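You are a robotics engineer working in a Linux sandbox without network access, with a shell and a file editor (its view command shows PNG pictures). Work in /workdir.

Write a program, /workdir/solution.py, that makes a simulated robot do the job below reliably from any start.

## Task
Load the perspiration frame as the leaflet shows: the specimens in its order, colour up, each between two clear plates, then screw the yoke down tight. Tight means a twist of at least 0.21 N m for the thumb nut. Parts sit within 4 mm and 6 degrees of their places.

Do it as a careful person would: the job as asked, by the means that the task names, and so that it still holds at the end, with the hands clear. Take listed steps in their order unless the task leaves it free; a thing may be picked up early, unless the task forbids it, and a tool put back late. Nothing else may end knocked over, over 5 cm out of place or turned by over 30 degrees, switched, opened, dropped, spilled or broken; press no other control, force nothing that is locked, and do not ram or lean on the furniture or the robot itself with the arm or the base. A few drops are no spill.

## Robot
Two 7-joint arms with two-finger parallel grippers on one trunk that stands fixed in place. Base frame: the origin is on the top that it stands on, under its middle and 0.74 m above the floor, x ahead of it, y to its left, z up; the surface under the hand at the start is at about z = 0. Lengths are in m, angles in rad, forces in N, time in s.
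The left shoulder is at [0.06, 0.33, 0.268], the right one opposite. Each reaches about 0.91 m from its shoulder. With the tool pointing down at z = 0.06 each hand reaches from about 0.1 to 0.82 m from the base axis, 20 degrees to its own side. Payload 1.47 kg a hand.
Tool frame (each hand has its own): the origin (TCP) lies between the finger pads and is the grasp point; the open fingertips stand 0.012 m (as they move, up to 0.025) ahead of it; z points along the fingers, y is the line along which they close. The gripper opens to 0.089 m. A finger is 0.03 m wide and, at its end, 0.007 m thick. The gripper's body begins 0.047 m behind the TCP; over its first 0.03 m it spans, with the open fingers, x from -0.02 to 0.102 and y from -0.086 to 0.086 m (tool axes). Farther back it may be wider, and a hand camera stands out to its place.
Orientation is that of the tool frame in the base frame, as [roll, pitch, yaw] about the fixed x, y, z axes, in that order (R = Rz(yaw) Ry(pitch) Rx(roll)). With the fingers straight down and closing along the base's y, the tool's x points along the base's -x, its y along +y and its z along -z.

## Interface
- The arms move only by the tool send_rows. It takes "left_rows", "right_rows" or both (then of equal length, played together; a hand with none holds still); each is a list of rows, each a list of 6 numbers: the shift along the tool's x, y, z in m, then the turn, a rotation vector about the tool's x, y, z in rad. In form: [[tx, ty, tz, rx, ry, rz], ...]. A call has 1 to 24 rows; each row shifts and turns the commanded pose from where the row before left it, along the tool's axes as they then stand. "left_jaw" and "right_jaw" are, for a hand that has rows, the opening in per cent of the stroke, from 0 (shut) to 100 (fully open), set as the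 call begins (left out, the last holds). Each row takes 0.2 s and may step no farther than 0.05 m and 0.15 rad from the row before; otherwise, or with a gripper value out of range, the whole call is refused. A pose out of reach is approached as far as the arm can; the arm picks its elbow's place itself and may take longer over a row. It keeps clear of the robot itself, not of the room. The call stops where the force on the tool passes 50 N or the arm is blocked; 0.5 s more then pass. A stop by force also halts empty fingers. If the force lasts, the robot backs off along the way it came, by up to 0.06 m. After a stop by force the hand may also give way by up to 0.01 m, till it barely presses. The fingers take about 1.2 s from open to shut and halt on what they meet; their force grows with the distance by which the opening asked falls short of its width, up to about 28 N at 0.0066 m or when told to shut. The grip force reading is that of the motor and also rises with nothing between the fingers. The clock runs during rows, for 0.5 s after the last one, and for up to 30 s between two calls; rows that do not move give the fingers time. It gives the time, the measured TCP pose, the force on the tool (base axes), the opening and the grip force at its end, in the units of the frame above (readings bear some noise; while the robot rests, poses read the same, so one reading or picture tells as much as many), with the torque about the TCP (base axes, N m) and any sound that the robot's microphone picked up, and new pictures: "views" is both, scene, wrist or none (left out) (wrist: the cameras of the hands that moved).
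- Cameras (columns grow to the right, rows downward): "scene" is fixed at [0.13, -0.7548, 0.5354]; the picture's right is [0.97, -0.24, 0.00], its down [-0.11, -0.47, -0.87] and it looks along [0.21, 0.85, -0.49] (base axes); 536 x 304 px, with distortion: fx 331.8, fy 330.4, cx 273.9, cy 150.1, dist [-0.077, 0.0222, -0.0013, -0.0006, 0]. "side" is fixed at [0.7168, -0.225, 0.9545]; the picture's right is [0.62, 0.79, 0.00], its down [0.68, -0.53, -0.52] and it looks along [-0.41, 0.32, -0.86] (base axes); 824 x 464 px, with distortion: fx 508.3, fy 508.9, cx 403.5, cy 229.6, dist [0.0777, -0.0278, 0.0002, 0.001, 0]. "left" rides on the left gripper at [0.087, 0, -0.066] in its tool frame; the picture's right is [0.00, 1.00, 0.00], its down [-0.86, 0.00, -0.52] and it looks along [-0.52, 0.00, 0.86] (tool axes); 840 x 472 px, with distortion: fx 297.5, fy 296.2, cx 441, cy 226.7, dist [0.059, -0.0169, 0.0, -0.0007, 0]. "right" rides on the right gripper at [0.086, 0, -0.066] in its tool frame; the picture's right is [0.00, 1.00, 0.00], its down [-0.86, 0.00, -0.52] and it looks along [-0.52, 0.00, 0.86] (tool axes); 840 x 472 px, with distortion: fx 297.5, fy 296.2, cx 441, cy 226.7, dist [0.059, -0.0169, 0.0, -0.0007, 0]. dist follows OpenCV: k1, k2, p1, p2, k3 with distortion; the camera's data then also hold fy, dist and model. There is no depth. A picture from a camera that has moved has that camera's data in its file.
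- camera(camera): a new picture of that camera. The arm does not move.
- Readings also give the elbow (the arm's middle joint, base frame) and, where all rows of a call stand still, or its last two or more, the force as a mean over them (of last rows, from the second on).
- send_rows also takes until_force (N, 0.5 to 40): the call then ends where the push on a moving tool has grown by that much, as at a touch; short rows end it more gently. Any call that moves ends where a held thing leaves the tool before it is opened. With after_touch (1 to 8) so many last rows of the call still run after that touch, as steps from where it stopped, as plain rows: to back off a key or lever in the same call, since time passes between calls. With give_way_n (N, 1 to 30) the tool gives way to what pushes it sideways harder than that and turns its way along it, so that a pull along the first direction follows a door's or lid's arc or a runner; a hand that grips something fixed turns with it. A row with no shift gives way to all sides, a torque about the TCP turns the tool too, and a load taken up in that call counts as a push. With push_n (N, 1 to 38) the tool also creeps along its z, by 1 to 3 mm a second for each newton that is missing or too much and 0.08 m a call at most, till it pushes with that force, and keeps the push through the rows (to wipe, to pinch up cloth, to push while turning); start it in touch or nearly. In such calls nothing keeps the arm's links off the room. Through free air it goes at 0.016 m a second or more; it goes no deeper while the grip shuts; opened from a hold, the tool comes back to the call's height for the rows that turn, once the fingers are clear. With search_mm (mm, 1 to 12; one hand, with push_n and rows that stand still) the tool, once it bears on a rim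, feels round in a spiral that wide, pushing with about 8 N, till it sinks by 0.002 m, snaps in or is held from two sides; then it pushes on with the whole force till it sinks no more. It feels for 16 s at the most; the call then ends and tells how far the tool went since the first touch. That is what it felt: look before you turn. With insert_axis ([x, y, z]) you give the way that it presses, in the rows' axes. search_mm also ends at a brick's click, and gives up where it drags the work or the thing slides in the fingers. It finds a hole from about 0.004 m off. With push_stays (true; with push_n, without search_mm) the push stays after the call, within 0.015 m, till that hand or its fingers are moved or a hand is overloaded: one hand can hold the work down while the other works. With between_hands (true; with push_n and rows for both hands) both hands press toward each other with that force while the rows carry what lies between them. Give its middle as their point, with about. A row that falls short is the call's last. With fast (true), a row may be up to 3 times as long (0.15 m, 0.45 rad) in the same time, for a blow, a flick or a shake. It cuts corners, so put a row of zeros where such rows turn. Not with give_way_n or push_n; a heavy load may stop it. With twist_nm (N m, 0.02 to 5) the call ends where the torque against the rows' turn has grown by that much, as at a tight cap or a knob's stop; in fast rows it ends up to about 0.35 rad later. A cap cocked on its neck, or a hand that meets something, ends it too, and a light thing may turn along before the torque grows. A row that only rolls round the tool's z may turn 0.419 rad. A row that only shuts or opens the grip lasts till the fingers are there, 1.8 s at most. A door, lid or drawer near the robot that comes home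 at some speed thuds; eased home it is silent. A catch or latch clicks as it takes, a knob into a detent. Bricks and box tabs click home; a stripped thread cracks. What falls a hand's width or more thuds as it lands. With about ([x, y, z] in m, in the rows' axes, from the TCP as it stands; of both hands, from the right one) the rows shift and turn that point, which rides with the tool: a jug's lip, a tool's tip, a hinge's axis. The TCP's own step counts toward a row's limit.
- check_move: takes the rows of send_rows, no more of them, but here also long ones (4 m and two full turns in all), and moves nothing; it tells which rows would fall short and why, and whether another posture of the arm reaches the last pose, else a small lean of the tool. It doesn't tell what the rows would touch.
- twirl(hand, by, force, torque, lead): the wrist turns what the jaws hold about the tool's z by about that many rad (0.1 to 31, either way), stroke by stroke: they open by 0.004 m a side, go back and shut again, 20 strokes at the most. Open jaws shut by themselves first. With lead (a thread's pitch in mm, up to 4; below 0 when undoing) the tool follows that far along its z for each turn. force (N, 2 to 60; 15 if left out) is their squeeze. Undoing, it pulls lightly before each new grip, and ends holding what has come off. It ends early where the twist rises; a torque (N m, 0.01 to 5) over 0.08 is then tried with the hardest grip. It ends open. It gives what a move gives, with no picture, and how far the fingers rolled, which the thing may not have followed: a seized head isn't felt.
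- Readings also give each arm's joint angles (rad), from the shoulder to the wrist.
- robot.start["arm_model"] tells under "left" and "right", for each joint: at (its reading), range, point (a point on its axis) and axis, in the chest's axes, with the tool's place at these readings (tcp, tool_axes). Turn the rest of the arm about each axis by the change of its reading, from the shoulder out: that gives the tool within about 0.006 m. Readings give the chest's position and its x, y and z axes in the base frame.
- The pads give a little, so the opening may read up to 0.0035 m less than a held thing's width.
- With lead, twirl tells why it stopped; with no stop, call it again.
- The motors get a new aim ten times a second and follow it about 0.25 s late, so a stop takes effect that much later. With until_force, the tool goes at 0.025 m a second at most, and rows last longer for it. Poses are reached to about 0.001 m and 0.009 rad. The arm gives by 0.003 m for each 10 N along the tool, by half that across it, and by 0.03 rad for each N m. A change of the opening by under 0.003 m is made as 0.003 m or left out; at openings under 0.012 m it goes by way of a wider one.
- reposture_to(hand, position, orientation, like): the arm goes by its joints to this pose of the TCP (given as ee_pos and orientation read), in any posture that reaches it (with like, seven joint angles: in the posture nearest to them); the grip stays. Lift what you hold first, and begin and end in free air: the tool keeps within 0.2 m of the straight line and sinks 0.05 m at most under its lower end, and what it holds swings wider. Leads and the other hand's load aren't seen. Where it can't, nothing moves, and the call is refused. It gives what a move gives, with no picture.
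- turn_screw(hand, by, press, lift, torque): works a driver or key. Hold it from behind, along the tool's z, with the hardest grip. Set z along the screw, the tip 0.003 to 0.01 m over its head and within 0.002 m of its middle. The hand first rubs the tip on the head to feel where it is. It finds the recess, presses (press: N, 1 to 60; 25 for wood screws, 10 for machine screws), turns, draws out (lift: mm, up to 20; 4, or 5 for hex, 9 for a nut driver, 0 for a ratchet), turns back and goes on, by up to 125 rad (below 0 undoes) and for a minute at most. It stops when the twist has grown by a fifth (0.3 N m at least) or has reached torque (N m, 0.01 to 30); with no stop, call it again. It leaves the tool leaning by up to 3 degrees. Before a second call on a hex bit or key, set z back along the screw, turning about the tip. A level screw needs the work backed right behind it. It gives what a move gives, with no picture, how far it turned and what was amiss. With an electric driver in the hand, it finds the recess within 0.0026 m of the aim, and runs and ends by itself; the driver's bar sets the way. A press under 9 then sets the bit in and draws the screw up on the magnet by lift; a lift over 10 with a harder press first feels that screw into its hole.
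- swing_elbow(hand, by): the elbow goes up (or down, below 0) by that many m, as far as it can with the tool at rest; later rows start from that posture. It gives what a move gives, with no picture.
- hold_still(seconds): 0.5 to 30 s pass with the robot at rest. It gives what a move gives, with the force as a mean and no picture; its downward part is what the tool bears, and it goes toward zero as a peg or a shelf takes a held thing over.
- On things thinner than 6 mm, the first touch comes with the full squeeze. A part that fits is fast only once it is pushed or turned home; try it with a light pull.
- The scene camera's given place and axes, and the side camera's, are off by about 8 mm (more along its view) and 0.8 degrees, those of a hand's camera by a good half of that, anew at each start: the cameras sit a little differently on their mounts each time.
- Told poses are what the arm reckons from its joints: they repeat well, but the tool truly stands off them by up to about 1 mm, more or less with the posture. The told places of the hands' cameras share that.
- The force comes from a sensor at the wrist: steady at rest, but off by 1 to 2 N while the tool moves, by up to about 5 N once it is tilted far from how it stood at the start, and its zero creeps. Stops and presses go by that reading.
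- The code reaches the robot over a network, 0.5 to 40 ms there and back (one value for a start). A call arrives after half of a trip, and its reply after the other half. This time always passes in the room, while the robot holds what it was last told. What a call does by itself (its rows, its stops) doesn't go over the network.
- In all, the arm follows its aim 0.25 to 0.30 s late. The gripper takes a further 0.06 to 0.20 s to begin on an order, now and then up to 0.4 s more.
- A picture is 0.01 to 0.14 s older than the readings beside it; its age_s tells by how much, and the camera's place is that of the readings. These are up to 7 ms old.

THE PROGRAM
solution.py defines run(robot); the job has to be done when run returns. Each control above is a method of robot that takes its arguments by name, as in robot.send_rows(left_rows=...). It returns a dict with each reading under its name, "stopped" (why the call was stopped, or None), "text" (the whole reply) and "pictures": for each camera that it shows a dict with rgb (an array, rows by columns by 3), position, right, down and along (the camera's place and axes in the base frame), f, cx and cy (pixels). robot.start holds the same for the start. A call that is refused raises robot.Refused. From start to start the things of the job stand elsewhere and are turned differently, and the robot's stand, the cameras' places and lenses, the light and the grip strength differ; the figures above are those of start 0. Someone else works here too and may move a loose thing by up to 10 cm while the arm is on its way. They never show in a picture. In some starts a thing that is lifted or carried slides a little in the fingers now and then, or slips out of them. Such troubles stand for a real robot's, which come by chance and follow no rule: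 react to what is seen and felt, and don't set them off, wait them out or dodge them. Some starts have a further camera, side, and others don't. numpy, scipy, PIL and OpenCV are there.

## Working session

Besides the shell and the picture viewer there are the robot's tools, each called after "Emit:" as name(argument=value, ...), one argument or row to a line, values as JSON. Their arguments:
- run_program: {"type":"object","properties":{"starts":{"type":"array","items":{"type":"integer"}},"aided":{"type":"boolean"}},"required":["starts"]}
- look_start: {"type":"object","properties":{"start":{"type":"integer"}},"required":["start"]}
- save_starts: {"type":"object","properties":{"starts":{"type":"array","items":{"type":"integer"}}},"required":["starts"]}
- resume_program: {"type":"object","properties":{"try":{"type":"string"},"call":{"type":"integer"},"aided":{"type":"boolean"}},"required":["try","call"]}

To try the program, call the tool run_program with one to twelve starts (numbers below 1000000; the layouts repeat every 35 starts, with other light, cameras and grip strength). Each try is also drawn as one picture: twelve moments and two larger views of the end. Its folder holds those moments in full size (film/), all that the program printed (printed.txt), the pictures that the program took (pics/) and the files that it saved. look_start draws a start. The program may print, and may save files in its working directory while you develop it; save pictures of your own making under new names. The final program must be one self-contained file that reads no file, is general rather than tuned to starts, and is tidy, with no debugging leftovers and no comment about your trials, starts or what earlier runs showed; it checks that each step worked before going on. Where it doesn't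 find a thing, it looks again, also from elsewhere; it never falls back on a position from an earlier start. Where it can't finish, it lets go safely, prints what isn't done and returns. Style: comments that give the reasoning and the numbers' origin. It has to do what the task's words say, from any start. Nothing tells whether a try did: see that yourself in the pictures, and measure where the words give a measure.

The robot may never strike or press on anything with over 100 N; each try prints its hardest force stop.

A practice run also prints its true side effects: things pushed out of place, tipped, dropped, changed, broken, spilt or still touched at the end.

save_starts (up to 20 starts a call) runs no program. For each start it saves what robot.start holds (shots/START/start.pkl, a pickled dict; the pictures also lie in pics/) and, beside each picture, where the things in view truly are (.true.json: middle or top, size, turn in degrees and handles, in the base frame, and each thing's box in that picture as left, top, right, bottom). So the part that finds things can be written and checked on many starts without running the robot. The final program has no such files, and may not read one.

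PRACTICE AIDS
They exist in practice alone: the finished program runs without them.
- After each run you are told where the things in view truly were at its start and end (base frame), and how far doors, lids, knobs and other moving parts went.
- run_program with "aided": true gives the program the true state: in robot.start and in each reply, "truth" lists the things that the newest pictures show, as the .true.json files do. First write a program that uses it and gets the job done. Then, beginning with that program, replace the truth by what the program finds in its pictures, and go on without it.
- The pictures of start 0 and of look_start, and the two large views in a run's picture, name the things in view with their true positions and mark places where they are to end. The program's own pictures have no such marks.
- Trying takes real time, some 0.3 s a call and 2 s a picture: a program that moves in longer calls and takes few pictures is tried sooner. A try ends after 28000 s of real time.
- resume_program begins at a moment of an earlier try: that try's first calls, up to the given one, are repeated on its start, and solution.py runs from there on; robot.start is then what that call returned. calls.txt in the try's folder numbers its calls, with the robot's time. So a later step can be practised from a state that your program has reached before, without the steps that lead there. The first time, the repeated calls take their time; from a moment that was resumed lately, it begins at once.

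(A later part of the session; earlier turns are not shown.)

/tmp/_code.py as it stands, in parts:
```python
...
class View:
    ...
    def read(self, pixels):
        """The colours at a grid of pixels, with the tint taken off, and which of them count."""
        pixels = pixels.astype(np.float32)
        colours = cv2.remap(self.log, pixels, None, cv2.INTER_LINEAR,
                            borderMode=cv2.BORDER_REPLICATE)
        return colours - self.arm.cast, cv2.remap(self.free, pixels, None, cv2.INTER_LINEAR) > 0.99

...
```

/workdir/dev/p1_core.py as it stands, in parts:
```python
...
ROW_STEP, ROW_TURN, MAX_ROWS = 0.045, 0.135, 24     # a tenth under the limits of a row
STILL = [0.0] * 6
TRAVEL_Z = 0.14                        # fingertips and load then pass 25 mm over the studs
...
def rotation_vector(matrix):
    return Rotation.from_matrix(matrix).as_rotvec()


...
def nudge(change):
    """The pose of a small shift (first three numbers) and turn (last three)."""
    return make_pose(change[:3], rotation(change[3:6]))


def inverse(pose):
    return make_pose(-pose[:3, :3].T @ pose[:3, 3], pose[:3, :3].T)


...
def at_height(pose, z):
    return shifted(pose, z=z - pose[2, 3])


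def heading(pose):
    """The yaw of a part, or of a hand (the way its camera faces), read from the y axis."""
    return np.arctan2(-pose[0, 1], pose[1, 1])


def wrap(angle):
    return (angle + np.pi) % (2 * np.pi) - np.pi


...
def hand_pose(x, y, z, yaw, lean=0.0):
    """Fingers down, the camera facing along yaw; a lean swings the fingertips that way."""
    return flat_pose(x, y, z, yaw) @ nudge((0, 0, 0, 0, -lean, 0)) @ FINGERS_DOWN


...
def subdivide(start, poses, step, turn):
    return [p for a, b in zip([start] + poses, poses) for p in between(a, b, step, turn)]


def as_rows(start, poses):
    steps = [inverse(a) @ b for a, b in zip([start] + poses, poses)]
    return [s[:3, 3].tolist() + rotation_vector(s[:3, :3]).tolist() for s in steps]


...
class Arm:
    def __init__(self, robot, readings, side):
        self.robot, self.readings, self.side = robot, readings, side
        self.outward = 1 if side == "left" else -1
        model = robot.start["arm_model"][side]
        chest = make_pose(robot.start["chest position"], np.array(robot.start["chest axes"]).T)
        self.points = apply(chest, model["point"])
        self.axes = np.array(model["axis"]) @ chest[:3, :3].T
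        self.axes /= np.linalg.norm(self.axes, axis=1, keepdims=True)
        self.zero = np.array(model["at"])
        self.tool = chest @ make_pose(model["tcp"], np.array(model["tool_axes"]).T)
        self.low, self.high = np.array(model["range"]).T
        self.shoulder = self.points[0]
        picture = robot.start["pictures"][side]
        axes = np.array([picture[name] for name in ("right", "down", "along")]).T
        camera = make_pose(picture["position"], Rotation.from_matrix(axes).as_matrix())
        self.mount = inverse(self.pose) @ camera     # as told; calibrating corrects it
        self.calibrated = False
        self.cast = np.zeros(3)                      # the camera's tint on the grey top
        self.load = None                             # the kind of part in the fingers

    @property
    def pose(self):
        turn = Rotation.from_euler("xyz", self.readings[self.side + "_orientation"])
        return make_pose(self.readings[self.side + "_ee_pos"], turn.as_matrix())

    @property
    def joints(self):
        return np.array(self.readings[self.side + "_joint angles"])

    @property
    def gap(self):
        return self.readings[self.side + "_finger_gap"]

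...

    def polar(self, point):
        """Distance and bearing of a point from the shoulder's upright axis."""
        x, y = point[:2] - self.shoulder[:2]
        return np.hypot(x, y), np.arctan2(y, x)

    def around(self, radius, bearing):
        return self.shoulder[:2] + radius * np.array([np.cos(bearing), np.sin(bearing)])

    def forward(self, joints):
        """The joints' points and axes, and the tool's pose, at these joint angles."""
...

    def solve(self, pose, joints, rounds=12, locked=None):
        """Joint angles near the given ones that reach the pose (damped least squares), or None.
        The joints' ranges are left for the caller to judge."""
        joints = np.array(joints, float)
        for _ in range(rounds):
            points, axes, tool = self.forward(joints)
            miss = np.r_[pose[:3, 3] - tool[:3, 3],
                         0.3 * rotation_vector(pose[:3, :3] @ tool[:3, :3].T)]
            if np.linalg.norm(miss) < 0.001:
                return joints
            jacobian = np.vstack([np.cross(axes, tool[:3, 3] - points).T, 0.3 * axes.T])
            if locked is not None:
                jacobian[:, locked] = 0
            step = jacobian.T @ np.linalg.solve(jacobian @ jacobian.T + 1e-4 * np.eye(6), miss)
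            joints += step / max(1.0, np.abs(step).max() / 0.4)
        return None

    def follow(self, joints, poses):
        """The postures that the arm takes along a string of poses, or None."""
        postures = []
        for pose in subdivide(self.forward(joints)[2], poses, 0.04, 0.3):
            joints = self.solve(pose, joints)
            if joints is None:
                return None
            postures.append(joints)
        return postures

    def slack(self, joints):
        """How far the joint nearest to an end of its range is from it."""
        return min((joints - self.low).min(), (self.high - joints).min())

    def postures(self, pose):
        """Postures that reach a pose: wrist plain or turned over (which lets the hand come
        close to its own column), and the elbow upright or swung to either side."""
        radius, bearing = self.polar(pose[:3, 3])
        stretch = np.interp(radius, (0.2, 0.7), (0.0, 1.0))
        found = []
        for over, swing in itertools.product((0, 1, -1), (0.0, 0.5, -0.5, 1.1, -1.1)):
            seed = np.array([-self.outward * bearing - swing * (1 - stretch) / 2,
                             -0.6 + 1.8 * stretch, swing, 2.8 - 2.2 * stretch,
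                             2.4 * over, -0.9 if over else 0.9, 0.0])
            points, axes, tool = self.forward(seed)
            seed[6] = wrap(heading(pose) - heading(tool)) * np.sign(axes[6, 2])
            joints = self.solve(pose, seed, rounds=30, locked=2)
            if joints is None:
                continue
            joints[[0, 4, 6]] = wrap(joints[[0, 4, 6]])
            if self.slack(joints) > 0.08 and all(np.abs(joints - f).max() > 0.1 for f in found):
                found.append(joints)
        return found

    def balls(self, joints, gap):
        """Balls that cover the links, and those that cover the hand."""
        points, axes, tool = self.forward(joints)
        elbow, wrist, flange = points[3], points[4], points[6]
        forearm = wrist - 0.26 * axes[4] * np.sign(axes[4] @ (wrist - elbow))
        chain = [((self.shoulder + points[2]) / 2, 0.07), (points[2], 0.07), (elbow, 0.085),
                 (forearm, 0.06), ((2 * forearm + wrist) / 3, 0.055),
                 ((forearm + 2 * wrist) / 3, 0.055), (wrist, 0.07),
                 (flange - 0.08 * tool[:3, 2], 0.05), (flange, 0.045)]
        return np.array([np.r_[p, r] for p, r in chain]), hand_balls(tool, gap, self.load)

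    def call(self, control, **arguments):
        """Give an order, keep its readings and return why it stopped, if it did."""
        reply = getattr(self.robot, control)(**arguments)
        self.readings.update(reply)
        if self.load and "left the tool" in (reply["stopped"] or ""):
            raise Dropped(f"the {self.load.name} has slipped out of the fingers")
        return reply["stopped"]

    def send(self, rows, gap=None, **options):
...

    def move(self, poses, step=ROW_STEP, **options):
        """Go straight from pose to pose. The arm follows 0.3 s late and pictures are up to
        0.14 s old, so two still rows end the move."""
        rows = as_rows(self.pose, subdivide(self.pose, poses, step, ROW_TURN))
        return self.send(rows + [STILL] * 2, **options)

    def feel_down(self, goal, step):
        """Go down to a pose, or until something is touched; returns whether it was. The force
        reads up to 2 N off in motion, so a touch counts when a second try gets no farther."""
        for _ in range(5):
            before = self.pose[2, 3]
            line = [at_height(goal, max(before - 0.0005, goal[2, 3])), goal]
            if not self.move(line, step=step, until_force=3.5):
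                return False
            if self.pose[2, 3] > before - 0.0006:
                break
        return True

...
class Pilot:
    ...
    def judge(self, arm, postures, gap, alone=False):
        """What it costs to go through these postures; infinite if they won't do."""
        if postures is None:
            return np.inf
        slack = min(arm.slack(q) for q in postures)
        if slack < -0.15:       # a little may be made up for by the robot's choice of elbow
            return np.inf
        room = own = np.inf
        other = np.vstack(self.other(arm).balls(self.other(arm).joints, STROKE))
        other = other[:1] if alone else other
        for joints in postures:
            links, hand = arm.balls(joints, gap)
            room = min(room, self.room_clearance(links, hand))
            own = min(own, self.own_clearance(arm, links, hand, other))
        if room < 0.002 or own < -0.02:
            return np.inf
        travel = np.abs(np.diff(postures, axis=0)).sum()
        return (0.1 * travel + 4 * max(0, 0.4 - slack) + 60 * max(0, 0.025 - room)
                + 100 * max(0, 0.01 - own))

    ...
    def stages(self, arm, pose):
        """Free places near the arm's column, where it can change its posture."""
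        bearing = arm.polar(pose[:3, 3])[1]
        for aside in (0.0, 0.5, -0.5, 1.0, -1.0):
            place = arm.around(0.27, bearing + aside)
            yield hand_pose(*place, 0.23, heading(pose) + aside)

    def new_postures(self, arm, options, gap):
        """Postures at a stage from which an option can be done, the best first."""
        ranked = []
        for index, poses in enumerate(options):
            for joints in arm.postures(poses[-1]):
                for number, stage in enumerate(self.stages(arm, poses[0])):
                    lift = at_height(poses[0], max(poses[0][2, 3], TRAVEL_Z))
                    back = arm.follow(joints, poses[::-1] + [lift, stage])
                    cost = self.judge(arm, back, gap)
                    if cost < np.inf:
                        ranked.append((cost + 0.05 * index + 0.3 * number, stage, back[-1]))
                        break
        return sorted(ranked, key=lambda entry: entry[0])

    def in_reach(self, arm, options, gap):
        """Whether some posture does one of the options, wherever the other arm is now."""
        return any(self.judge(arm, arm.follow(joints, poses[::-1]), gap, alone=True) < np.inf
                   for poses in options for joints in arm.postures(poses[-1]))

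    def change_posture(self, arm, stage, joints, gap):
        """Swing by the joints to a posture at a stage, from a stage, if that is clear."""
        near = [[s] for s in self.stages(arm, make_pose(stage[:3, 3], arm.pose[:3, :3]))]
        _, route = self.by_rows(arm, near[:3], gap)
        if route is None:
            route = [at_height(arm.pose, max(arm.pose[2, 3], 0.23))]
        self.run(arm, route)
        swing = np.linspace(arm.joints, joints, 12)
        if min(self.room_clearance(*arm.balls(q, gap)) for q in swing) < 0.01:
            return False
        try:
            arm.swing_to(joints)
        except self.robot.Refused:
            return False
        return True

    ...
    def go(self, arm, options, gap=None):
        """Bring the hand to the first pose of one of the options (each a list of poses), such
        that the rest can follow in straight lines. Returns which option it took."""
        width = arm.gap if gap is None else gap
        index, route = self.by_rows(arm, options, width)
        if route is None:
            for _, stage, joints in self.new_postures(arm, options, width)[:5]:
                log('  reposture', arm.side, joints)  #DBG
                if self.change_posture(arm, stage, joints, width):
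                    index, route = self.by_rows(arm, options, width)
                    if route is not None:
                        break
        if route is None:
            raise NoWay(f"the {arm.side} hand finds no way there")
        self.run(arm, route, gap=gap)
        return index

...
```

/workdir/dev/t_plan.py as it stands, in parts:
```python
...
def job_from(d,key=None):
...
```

View /workdir/view/a.png

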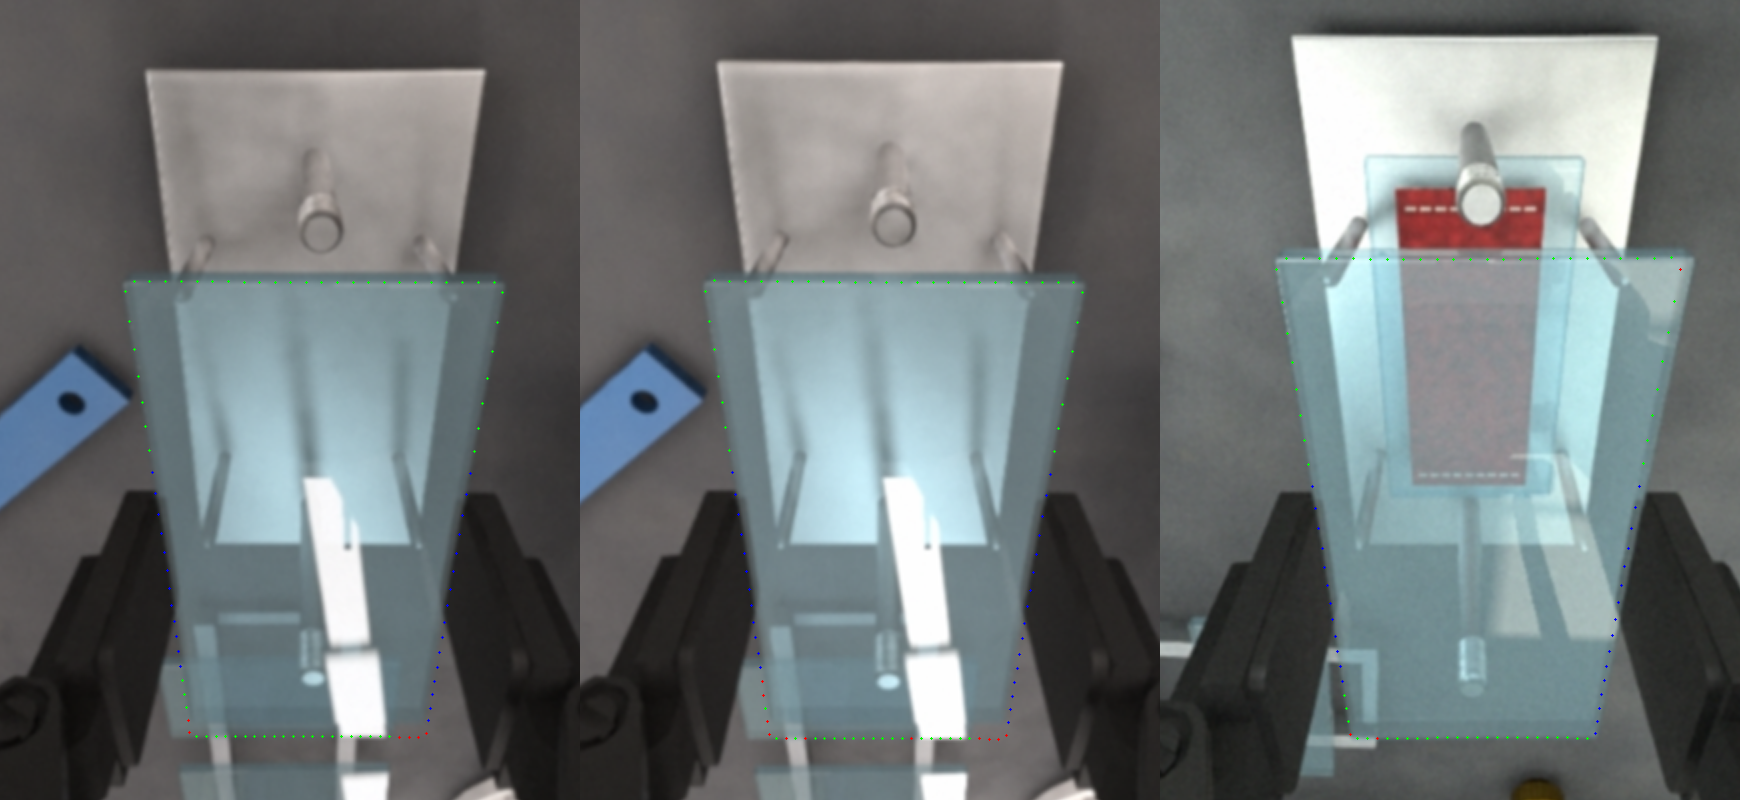

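```bash
cd /workdir; python3 - <<'E'
p='dev/p1_core.py'; s=open(p).read()
s=s.replace('''        self.load = None                             # the kind of part in the fingers
''','''        self.load = None                             # the kind of part in the fingers
        self.target = self.pose                      # where the next rows will start from
''')
s=s.replace('''    def polar(self, point):''','''    @property
    def torque(self):
        return np.array(self.readings[self.side + "_torque"])

    def polar(self, point):''')
a=s.index('    def solve(self'); b=s.index('    def follow(self')
s=s[:a]+'''    def solve(self, pose, joints, rounds=12, locked=None):
        """Joint angles near the given ones that reach the pose (damped least squares), or None.
        A joint may be locked; if none is, one that comes to the end of its range stays there."""
        joints, free = np.array(joints, float), np.arange(7) != locked
        for _ in range(rounds):
            points, axes, tool = self.forward(joints)
            miss = np.r_[pose[:3, 3] - tool[:3, 3],
                         0.3 * rotation_vector(pose[:3, :3] @ tool[:3, :3].T)]
            if np.linalg.norm(miss) < 0.001:
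                return joints
            jacobian = np.vstack([np.cross(axes, tool[:3, 3] - points).T, 0.3 * axes.T]) * free
            step = jacobian.T @ np.linalg.solve(jacobian @ jacobian.T + 1e-4 * np.eye(6), miss)
            joints += step / max(1.0, np.abs(step).max() / 0.4)
            if locked is None:
                free &= (self.low < joints) & (joints < self.high)
                joints = joints.clip(self.low, self.high)
        return None

'''+s[b:]
a=s.index('    def postures(self'); b=s.index('    def balls(self')
s=s[:a]+'''    def postures(self, pose):
        """Postures that reach a pose, told apart by the forearm's roll: the wrist plain, with
        the elbow upright or swung to either side, or the wrist turned over, which lets the
        hand come close to its own column."""
        radius, bearing = self.polar(pose[:3, 3])
        stretch = np.interp(radius, (0.2, 0.7), (0.0, 1.0))
        found = []
        for roll in (0.0, 0.4, -0.4, 0.9, -0.9, 2.6, -2.6, 2.3, -2.3):
            over = abs(roll) > 2
            for swing in (1.3, -1.3) if over else (roll,):
                lean = 0.4 * np.sign(swing * roll) if over else 1.8 * stretch - 0.6
                seed = np.array([-self.outward * bearing - swing * (1 if over else 0.5), lean,
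                                 swing, 2.8 - 2.2 * stretch, roll, -0.7 if over else 0.9, 0.0])
                points, axes, tool = self.forward(seed)
                seed[6] = wrap(heading(pose) - heading(tool)) * np.sign(axes[6, 2])
                joints = self.solve(pose, seed, rounds=30, locked=4)
                if joints is None:
                    continue
                joints[[0, 2, 6]] = wrap(joints[[0, 2, 6]])
                if self.slack(joints) > 0.05 and all(np.abs(joints - f).max() > 0.1 for f in found):
                    found.append(joints)
        return found

    def through(self, poses):
        """Strings of postures along the poses, spreading from the one nearest to the column,
        where the choice is narrowest."""
        first = int(np.argmin([self.polar(p[:3, 3])[0] + 0.1 * p[2, 3] for p in poses]))
        for joints in self.postures(poses[first]):
            back, on = self.follow(joints, poses[first::-1]), self.follow(joints, poses[first:])
            if back and on:
                yield back[::-1] + on

'''+s[b:]
s=s.replace('''        self.readings.update(reply)
        if self.load''','''        self.readings.update(reply)
        if reply["stopped"] or control != "send_rows" or "push_n" in arguments:
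            self.target = self.pose
        if self.load''')
a=s.index('    def move(self, poses'); b=s.index('    def feel_down')
s=s[:a]+'''    def move(self, poses, step=ROW_STEP, **options):
        """Go straight from pose to pose. The arm follows 0.3 s late and pictures are up to
        0.14 s old, so two still rows end the move."""
        start = self.target
        rows = as_rows(start, subdivide(start, poses, step, ROW_TURN))
        stopped = self.send(rows + [STILL] * 2, **options)
        if not stopped:
            # Rows go on from the commanded pose, round which the joints stick by half a
            # millimetre. Over short moves the readings are averaged to know that pose.
            miss = inverse(poses[-1]) @ self.pose
            miss = np.r_[miss[:3, 3], rotation_vector(miss[:3, :3])]
            way = np.linalg.norm(self.pose[:3, 3] - start[:3, 3]) + 10 * np.linalg.norm(miss[:3])
            self.target = poses[-1] @ nudge(min(1, 0.15 + way / 0.04) * miss)
        return stopped

'''+s[b:]
s=s.replace('''        slack = min(arm.slack(q) for q in postures)
        if slack < -0.15:       # a little may be made up for by the robot's choice of elbow
            return np.inf
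''','''        slack = min(arm.slack(q) for q in postures)
''')
s=s.replace('''        return (0.1 * travel + 4 * max(0, 0.4 - slack) + 60''','''        return (0.1 * travel + 4 * max(0, 0.4 - slack) + 3 * (slack < 0.02) + 60''')
a=s.index('    def new_postures'); b=s.index('    def change_posture')
s=s[:a]+'''    def new_postures(self, arm, options, gap):
        """Postures at a stage from which an option can be done, the best first."""
        ranked = []
        for index, poses in enumerate(options):
            lift = at_height(poses[0], max(poses[0][2, 3], TRAVEL_Z))
            for postures in arm.through(poses):
                work = self.judge(arm, postures, gap) + 0.05 * index
                for number, stage in enumerate(self.stages(arm, poses[0]) if work < np.inf else []):
                    back = arm.follow(postures[0], [lift, stage])
                    cost = self.judge(arm, back, gap)
                    if cost < np.inf:
                        ranked.append((work + cost + 0.3 * number, stage, back[-1]))
                        break
        distinct_ones = []
        for _, stage, joints in sorted(ranked, key=lambda entry: entry[0]):
            if all(np.abs(joints - other).max() > 0.5 for _, other in distinct_ones):
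                distinct_ones.append((stage, joints))
        return distinct_ones

    def in_reach(self, arm, options, gap):
        """Whether some posture does one of the options, wherever the other arm is now."""
        return any(self.judge(arm, postures, gap, alone=True) < np.inf
                   for poses in options for postures in arm.through(poses))

'''+s[b:]
s=s.replace("for _, stage, joints in self.new_postures(arm, options, width)[:5]:","for stage, joints in self.new_postures(arm, options, width)[:5]:")
open(p,'w').write(s)
E
cat > dev/t_map.py <<'E'
import sys; sys.path.insert(0,'/workdir/dev')
from t_plan import *
job=job_from('runs/021_start2'); P=job.pilot; arm=P.arms[int(sys.argv[1])]; P.leaflet=None
for r in (.13,.15,.17,.19,.205,.22,.25,.35,.5,.65,.72):
    b=.3; poses=[hand_pose(*arm.around(r,b),z,np.pi+b) for z in(.14,.033)]; t=time.time()
    print('r',r,len(arm.postures(poses[1])))
    for f in arm.through(poses): print('   ',f[-1],f[0],'%.2f'%P.judge(arm,f,.072,True))
E
python3 dev/t_map.py 0 | cut -c1-120
```

```text
r 0.13 8
    [-2.35  0.32  2.33  2.96  2.6  -0.46 -2.34] [-2.47  0.74  2.57  2.85  2.69 -1.   -2.36] 3.28
    [ 0.79 -0.32 -0.81  2.97  2.6  -0.46 -2.34] [ 0.67 -0.74 -0.57  2.85  2.69 -1.   -2.36] 3.32
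    [-1.39 -0.32  0.81  2.97 -2.6  -0.46  2.34] [-1.27 -0.74  0.57  2.85 -2.69 -1.    2.36] 3.32
    [ 1.75  0.32 -2.33  2.96 -2.6  -0.46  2.34] [ 1.87  0.74 -2.57  2.85 -2.69 -1.    2.36] 3.28
    [-2.06  0.51  2.15  3.03  2.3  -0.58 -1.93] [-2.19  0.91  2.45  2.88  2.54 -1.12 -2.07] 3.57
    [ 1.08 -0.51 -0.99  3.03  2.3  -0.58 -1.94] [ 0.95 -0.91 -0.69  2.88  2.54 -1.12 -2.07] 3.57
    [-1.68 -0.51  0.99  3.03 -2.3  -0.58  1.94] [-1.55 -0.91  0.69  2.88 -2.54 -1.12  2.07] 3.57
    [ 1.46  0.51 -2.15  3.03 -2.3  -0.58  1.93] [ 1.59  0.91 -2.45  2.88 -2.54 -1.12  2.07] 3.57
r 0.15 8
    [-2.2   0.27  2.14  2.89  2.6  -0.46 -2.39] [-2.41  0.68  2.49  2.79  2.66 -0.98 -2.37] 1.01
    [ 0.94 -0.28 -1.    2.9   2.6  -0.46 -2.39] [ 0.73 -0.68 -0.66  2.79  2.66 -0.98 -2.37] 1.03
    [-1.54 -0.28  1.    2.9  -2.6  -0.46  2.39] [-1.33 -0.68  0.66  2.79 -2.66 -0.98  2.37] 1.03
    [ 1.6   0.27 -2.14  2.89 -2.6  -0.46  2.39] [ 1.81  0.68 -2.49  2.79 -2.66 -0.98  2.37] 1.01
    [-1.98  0.47  2.03  2.96  2.3  -0.57 -1.99] [-2.17  0.84  2.37  2.83  2.51 -1.08 -2.12] 1.28
    [ 1.16 -0.47 -1.11  2.96  2.3  -0.57 -1.99] [ 0.97 -0.84 -0.77  2.83  2.51 -1.08 -2.11] 1.32
    [-1.76 -0.47  1.11  2.96 -2.3  -0.57  1.99] [-1.57 -0.84  0.77  2.83 -2.51 -1.08  2.11] 1.32
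    [ 1.38  0.47 -2.03  2.96 -2.3  -0.57  1.99] [ 1.57  0.84 -2.37  2.83 -2.51 -1.08  2.12] 1.28
r 0.17 8
    [-2.    0.25  1.92  2.82  2.6  -0.46 -2.42] [-2.38  0.6   2.41  2.73  2.66 -0.95 -2.41] 0.45
    [ 1.13 -0.25 -1.21  2.83  2.6  -0.46 -2.42] [ 0.77 -0.61 -0.73  2.73  2.65 -0.95 -2.41] 0.45
    [-1.73 -0.25  1.21  2.83 -2.6  -0.46  2.42] [-1.37 -0.61  0.73  2.73 -2.65 -0.95  2.41] 0.45
    [ 1.4   0.25 -1.92  2.82 -2.6  -0.46  2.42] [ 1.78  0.6  -2.41  2.73 -2.66 -0.95  2.41] 0.45
    [-1.88  0.44  1.89  2.88  2.3  -0.57 -2.04] [-2.14  0.77  2.29  2.76  2.5  -1.05 -2.16] 0.69
    [ 1.27 -0.44 -1.25  2.88  2.3  -0.57 -2.04] [ 1.   -0.77 -0.85  2.76  2.5  -1.05 -2.16] 0.69
    [-1.87 -0.44  1.25  2.88 -2.3  -0.57  2.04] [-1.61 -0.77  0.85  2.76 -2.5  -1.05  2.16] 0.69
    [ 1.28  0.44 -1.89  2.88 -2.3  -0.57  2.04] [ 1.54  0.77 -2.3   2.76 -2.5  -1.05  2.16] 0.69
r 0.19 8
    [-1.79  0.24  1.69  2.76  2.6  -0.47 -2.45] [-2.34  0.53  2.34  2.66  2.67 -0.92 -2.47] 0.30
    [ 1.35 -0.24 -1.45  2.76  2.6  -0.47 -2.45] [ 0.8  -0.53 -0.81  2.66  2.67 -0.92 -2.47] 0.30
    [-1.95 -0.24  1.45  2.76 -2.6  -0.47  2.45] [-1.4  -0.53  0.81  2.66 -2.67 -0.92  2.47] 0.30
    [ 1.19  0.24 -1.69  2.76 -2.6  -0.47  2.45] [ 1.74  0.53 -2.34  2.66 -2.67 -0.92  2.47] 0.30
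    [-1.76  0.43  1.75  2.81  2.3  -0.58 -2.08] [-2.1   0.7   2.22  2.7   2.49 -1.03 -2.22] 0.41
    [ 1.38 -0.43 -1.4   2.81  2.3  -0.58 -2.08] [ 1.04 -0.7  -0.92  2.7   2.49 -1.02 -2.22] 0.41
    [-1.98 -0.43  1.4   2.81 -2.3  -0.58  2.08] [-1.64 -0.7   0.92  2.7  -2.49 -1.02  2.22] 0.41
    [ 1.16  0.43 -1.75  2.81 -2.3  -0.58  2.08] [ 1.5   0.7  -2.22  2.7  -2.49 -1.03  2.21] 0.41
r 0.205 8
    [-1.63  0.24  1.52  2.7   2.6  -0.49 -2.46] [-2.32  0.46  2.28  2.61  2.7  -0.9  -2.53] 0.56
    [ 1.52 -0.24 -1.63  2.7   2.6  -0.49 -2.46] [ 0.82 -0.46 -0.86  2.61  2.7  -0.9  -2.53] 0.56
    [-2.12 -0.24  1.63  2.7  -2.6  -0.49  2.46] [-1.42 -0.46  0.86  2.61 -2.7  -0.9   2.54] 0.56
    [ 1.03  0.24 -1.52  2.7  -2.6  -0.49  2.46] [ 1.72  0.46 -2.28  2.61 -2.7  -0.9   2.53] 0.56
    [-1.67  0.43  1.64  2.76  2.3  -0.59 -2.11] [-2.07  0.65  2.16  2.64  2.5  -1.   -2.26] 0.20
    [ 1.47 -0.43 -1.5   2.76  2.3  -0.59 -2.11] [ 1.07 -0.65 -0.98  2.64  2.5  -1.   -2.26] 0.20
    [-2.07 -0.43  1.5   2.76 -2.3  -0.59  2.11] [-1.67 -0.65  0.98  2.64 -2.5  -1.    2.26] 0.20
    [ 1.07  0.43 -1.64  2.76 -2.3  -0.59  2.11] [ 1.47  0.65 -2.16  2.64 -2.5  -1.    2.26] 0.20
r 0.22 10
    [-0.99 -0.58  0.99  3.06  0.9   0.63 -0.57] [-0.95 -1.05  0.68  2.94  0.62  1.21 -0.52] 3.86
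    [ 0.38 -0.58 -0.99  3.06 -0.9   0.63  0.57] [ 0.35 -1.05 -0.68  2.94 -0.62  1.21  0.52] 1.41
    [-1.48  0.26  1.36  2.65  2.6  -0.5  -2.48] [-2.33  0.38  2.25  2.55  2.76 -0.87 -2.63] 0.88
    [ 1.67 -0.26 -1.78  2.65  2.6  -0.5  -2.48] [ 0.81 -0.38 -0.9   2.55  2.76 -0.87 -2.63] 0.89
    [-2.27 -0.26  1.78  2.65 -2.6  -0.5   2.48] [-1.41 -0.38  0.9   2.55 -2.76 -0.87  2.63] 0.89
    [ 0.88  0.26 -1.36  2.65 -2.6  -0.5   2.48] [ 1.73  0.38 -2.25  2.55 -2.76 -0.87  2.63] 0.88
    [-1.58  0.44  1.55  2.7   2.3  -0.6  -2.13] [-2.03  0.6   2.09  2.59  2.51 -0.98 -2.31] 0.20
    [ 1.56 -0.44 -1.59  2.7   2.3  -0.6  -2.13] [ 1.11 -0.6  -1.05  2.59  2.51 -0.98 -2.31] 0.20
    [-2.16 -0.43  1.59  2.7  -2.3  -0.6   2.13] [-1.71 -0.6   1.05  2.59 -2.51 -0.98  2.31] 0.20
    [ 0.98  0.44 -1.55  2.7  -2.3  -0.6   2.13] [ 1.43  0.6  -2.09  2.59 -2.51 -0.98  2.31] 0.20
r 0.25 13
    [-0.3  -0.29  0.    3.02  0.    0.41  0.  ] [-0.3  -0.7   0.    2.9   0.    0.94  0.  ] 1.16
    [-0.73 -0.32  0.55  3.01  0.4   0.43 -0.27] [-0.71 -0.75  0.43  2.89  0.35  0.99 -0.28] 1.14
    [ 0.12 -0.32 -0.55  3.01 -0.4   0.43  0.27] [ 0.1  -0.75 -0.43  2.89 -0.35  0.99  0.28] 1.14
    [-1.2  -0.51  1.15  2.96  0.9   0.6  -0.61] [-1.08 -0.94  0.79  2.86  0.68  1.15 -0.56] 2.40
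    [ 0.6  -0.51 -1.15  2.96 -0.9   0.6   0.61] [ 0.48 -0.94 -0.79  2.86 -0.68  1.15  0.56] 0.99
    [-1.24  0.3   1.11  2.54  2.6  -0.53 -2.51] [-2.21  0.25  2.06  2.44  2.85 -0.85 -2.77] 1.66
    [ 1.9  -0.3  -2.03  2.54  2.6  -0.53 -2.51] [ 0.93 -0.25 -1.08  2.44  2.84 -0.85 -2.77] 1.66
    [-2.5  -0.3   2.03  2.54 -2.6  -0.53  2.51] [-1.53 -0.25  1.08  2.44 -2.84 -0.85  2.77] 1.66
    [ 0.64  0.3  -1.11  2.54 -2.6  -0.53  2.51] [ 1.61  0.25 -2.06  2.44 -2.84 -0.85  2.77] 1.66
    [-1.43  0.47  1.38  2.59  2.3  -0.63 -2.18] [-1.92  0.51  1.94  2.48  2.55 -0.95 -2.41] 0.20
    [ 1.71 -0.47 -1.76  2.59  2.3  -0.63 -2.18] [ 1.22 -0.51 -1.21  2.48  2.55 -0.95 -2.41] 0.20
    [-2.31 -0.47  1.76  2.59 -2.3  -0.63  2.18] [-1.82 -0.51  1.21  2.48 -2.55 -0.95  2.41] 0.20
    [ 0.83  0.47 -1.38  2.59 -2.3  -0.63  2.18] [ 1.32  0.51 -1.94  2.48 -2.55 -0.95  2.41] 0.20
r 0.35 13
    [-0.3   0.03  0.    2.68  0.    0.43  0.  ] [-0.3  -0.27  0.    2.6   0.    0.82 -0.  ] 0.08
    [-2.03 -0.18  1.8   2.67  0.4   0.46 -0.29] [-1.3  -0.48  0.98  2.57  0.51  0.92 -0.4 ] 0.26
    [ 1.43 -0.18 -1.8   2.67 -0.4   0.46  0.29] [ 0.7  -0.48 -0.98  2.57 -0.51  0.92  0.4 ] 0.26
    [-1.89 -0.51  1.71  2.62  0.9   0.66 -0.65] [-1.48 -0.64  1.14  2.55  0.69  1.02 -0.55] 0.19
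    [ 1.29 -0.51 -1.71  2.62 -0.9   0.66  0.65] [ 0.88 -0.64 -1.14  2.55 -0.69  1.02  0.55] 0.19
    [-0.86  0.5   0.73  2.15  2.6  -0.67 -2.6 ] [-1.07  0.31  0.92  2.06  2.83 -0.91 -2.82] 0.84
    [ 2.28 -0.5  -2.41  2.15  2.6  -0.67 -2.6 ] [ 2.07 -0.31 -2.22  2.06  2.83 -0.91 -2.82] 0.84
    [-2.88 -0.5   2.41  2.15 -2.6  -0.67  2.6 ] [-2.67 -0.31  2.22  2.06 -2.83 -0.91  2.82] 1.04
    [ 0.26  0.5  -0.73  2.15 -2.6  -0.67  2.6 ] [ 0.47  0.31 -0.92  2.06 -2.83 -0.91  2.82] 0.84
    [-1.1   0.65  1.06  2.2   2.3  -0.78 -2.31] [-1.34  0.52  1.34  2.1   2.53 -1.01 -2.52] 0.14
    [ 2.04 -0.65 -2.08  2.2   2.3  -0.78 -2.32] [ 1.8  -0.52 -1.81  2.1   2.53 -1.01 -2.52] 0.14
    [-2.64 -0.65  2.08  2.2  -2.3  -0.78  2.32] [-2.41 -0.52  1.81  2.1  -2.53 -1.01  2.52] 0.14
    [ 0.5   0.65 -1.06  2.2  -2.3  -0.78  2.31] [ 0.74  0.52 -1.34  2.1  -2.53 -1.01  2.52] 0.14
r 0.5 12
    [-0.3   0.41 -0.    2.13  0.    0.61  0.  ] [-0.3   0.2  -0.    2.06 -0.    0.88  0.  ] 0.05
    [ 0.24  0.48 -0.54  2.11  0.4   0.66 -0.28] [ 0.34  0.26 -0.67  2.05  0.2   0.9  -0.15] 0.11
    [-0.84  0.48  0.54  2.11 -0.4   0.66  0.28] [-0.94  0.26  0.67  2.05 -0.2   0.9   0.15] 0.11
    [ 0.68  0.76 -1.06  2.06  0.9   0.88 -0.6 ] [ 0.85  0.6  -1.31  2.02  0.68  1.06 -0.48] 0.12
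    [-1.29  0.76  1.06  2.06 -0.9   0.88  0.6 ] [-1.45  0.6   1.31  2.02 -0.68  1.06  0.48] 0.12
    [-0.62  0.92  0.57  1.39  2.6  -0.99 -2.77] [-0.65  0.79  0.65  1.3   2.67 -1.21 -2.82] 0.73
    [ 2.53 -0.92 -2.57  1.39  2.6  -0.99 -2.77] [ 2.49 -0.79 -2.5   1.3   2.67 -1.21 -2.82] 0.73
    [ 0.02  0.92 -0.58  1.39 -2.6  -0.99  2.77] [ 0.05  0.79 -0.65  1.3  -2.67 -1.21  2.82] 0.73
    [-0.78  1.02  0.89  1.43  2.3  -1.09 -2.57] [-0.8   0.9   0.99  1.33  2.39 -1.29 -2.64] 0.21
    [ 2.37 -1.02 -2.26  1.43  2.3  -1.09 -2.57] [ 2.34 -0.9  -2.16  1.33  2.39 -1.29 -2.65] 0.21
    [-2.97 -1.02  2.26  1.43 -2.3  -1.09  2.57] [-2.94 -0.9   2.16  1.33 -2.39 -1.29  2.65] 1.32
    [ 0.18  1.02 -0.89  1.43 -2.3  -1.09  2.57] [ 0.2   0.9  -0.99  1.33 -2.39 -1.29  2.64] 0.21
r 0.65 3
    [-0.3   0.84 -0.    1.37  0.    0.93  0.  ] [-0.3   0.71 -0.    1.29 -0.    1.15  0.  ] 0.04
    [-0.    0.89 -0.42  1.36  0.4   0.97 -0.21] [ 0.01  0.76 -0.47  1.28  0.34  1.18 -0.18] 0.06
    [-0.6   0.89  0.42  1.36 -0.4   0.97  0.21] [-0.61  0.76  0.47  1.28 -0.34  1.18  0.18] 0.06
r 0.72 5
```

```bash
cd /workdir; sed -n '158,168p' runs/021_start3/calls.txt; tail -5 runs/021_start6/printed.txt | cut -c1-150; sed -n '174,186p' runs/021_start6/calls.txt; sed -n '206,216p' runs/012_start0/calls.txt; tail -4 runs/012_start0/printed.txt | cut -c1-200
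```

```text
158 260.0 s camera
159 261.3 s send_rows
160 263.6 s send_rows
161 265.6 s send_rows
162 267.1 s send_rows
163 267.6 s check_move
164 273.0 s send_rows
165 274.2 s send_rows
166 275.6 s send_rows
167 276.7 s send_rows
168 276.8 s camera
[176]   low [-0.4 -0.3 -0.3  0.1  0.   0.2]
  [180] send_rows stopped: stopped in row 10 (left hand): the held thing left the tool
[183]   DROPPED [ 277.5  166.5  140.2   17.6 -179.1   -0.1] | true [-1.9 -1. ] foot 19.0 yaw -1.2 tilt 0
TROUBLE the blue specimen has slipped out of the fingers
real 264
174 323.9 s camera
175 325.2 s send_rows
176 327.6 s send_rows
177 329.7 s send_rows
178 331.3 s send_rows
179 331.5 s check_move
180 333.9 s send_rows
181 335.1 s send_rows
182 336.3 s send_rows
183 336.3 s camera
206 336.6 s send_rows
207 336.6 s camera
208 338.3 s send_rows
209 338.3 s camera
210 339.5 s send_rows
211 341.9 s send_rows
212 343.6 s send_rows
213 345.1 s send_rows
214 345.5 s check_move
215 350.2 s send_rows
    ~~~~~~~~^^^^^^^^^^^^^^^^^^^^^
  File "solution.py", line 505, in run
    raise Trouble(stopped)
<run_path>.Trouble: stopped in row 22 (left hand): the held thing left the tool; the commanded pose is now the measured one
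```

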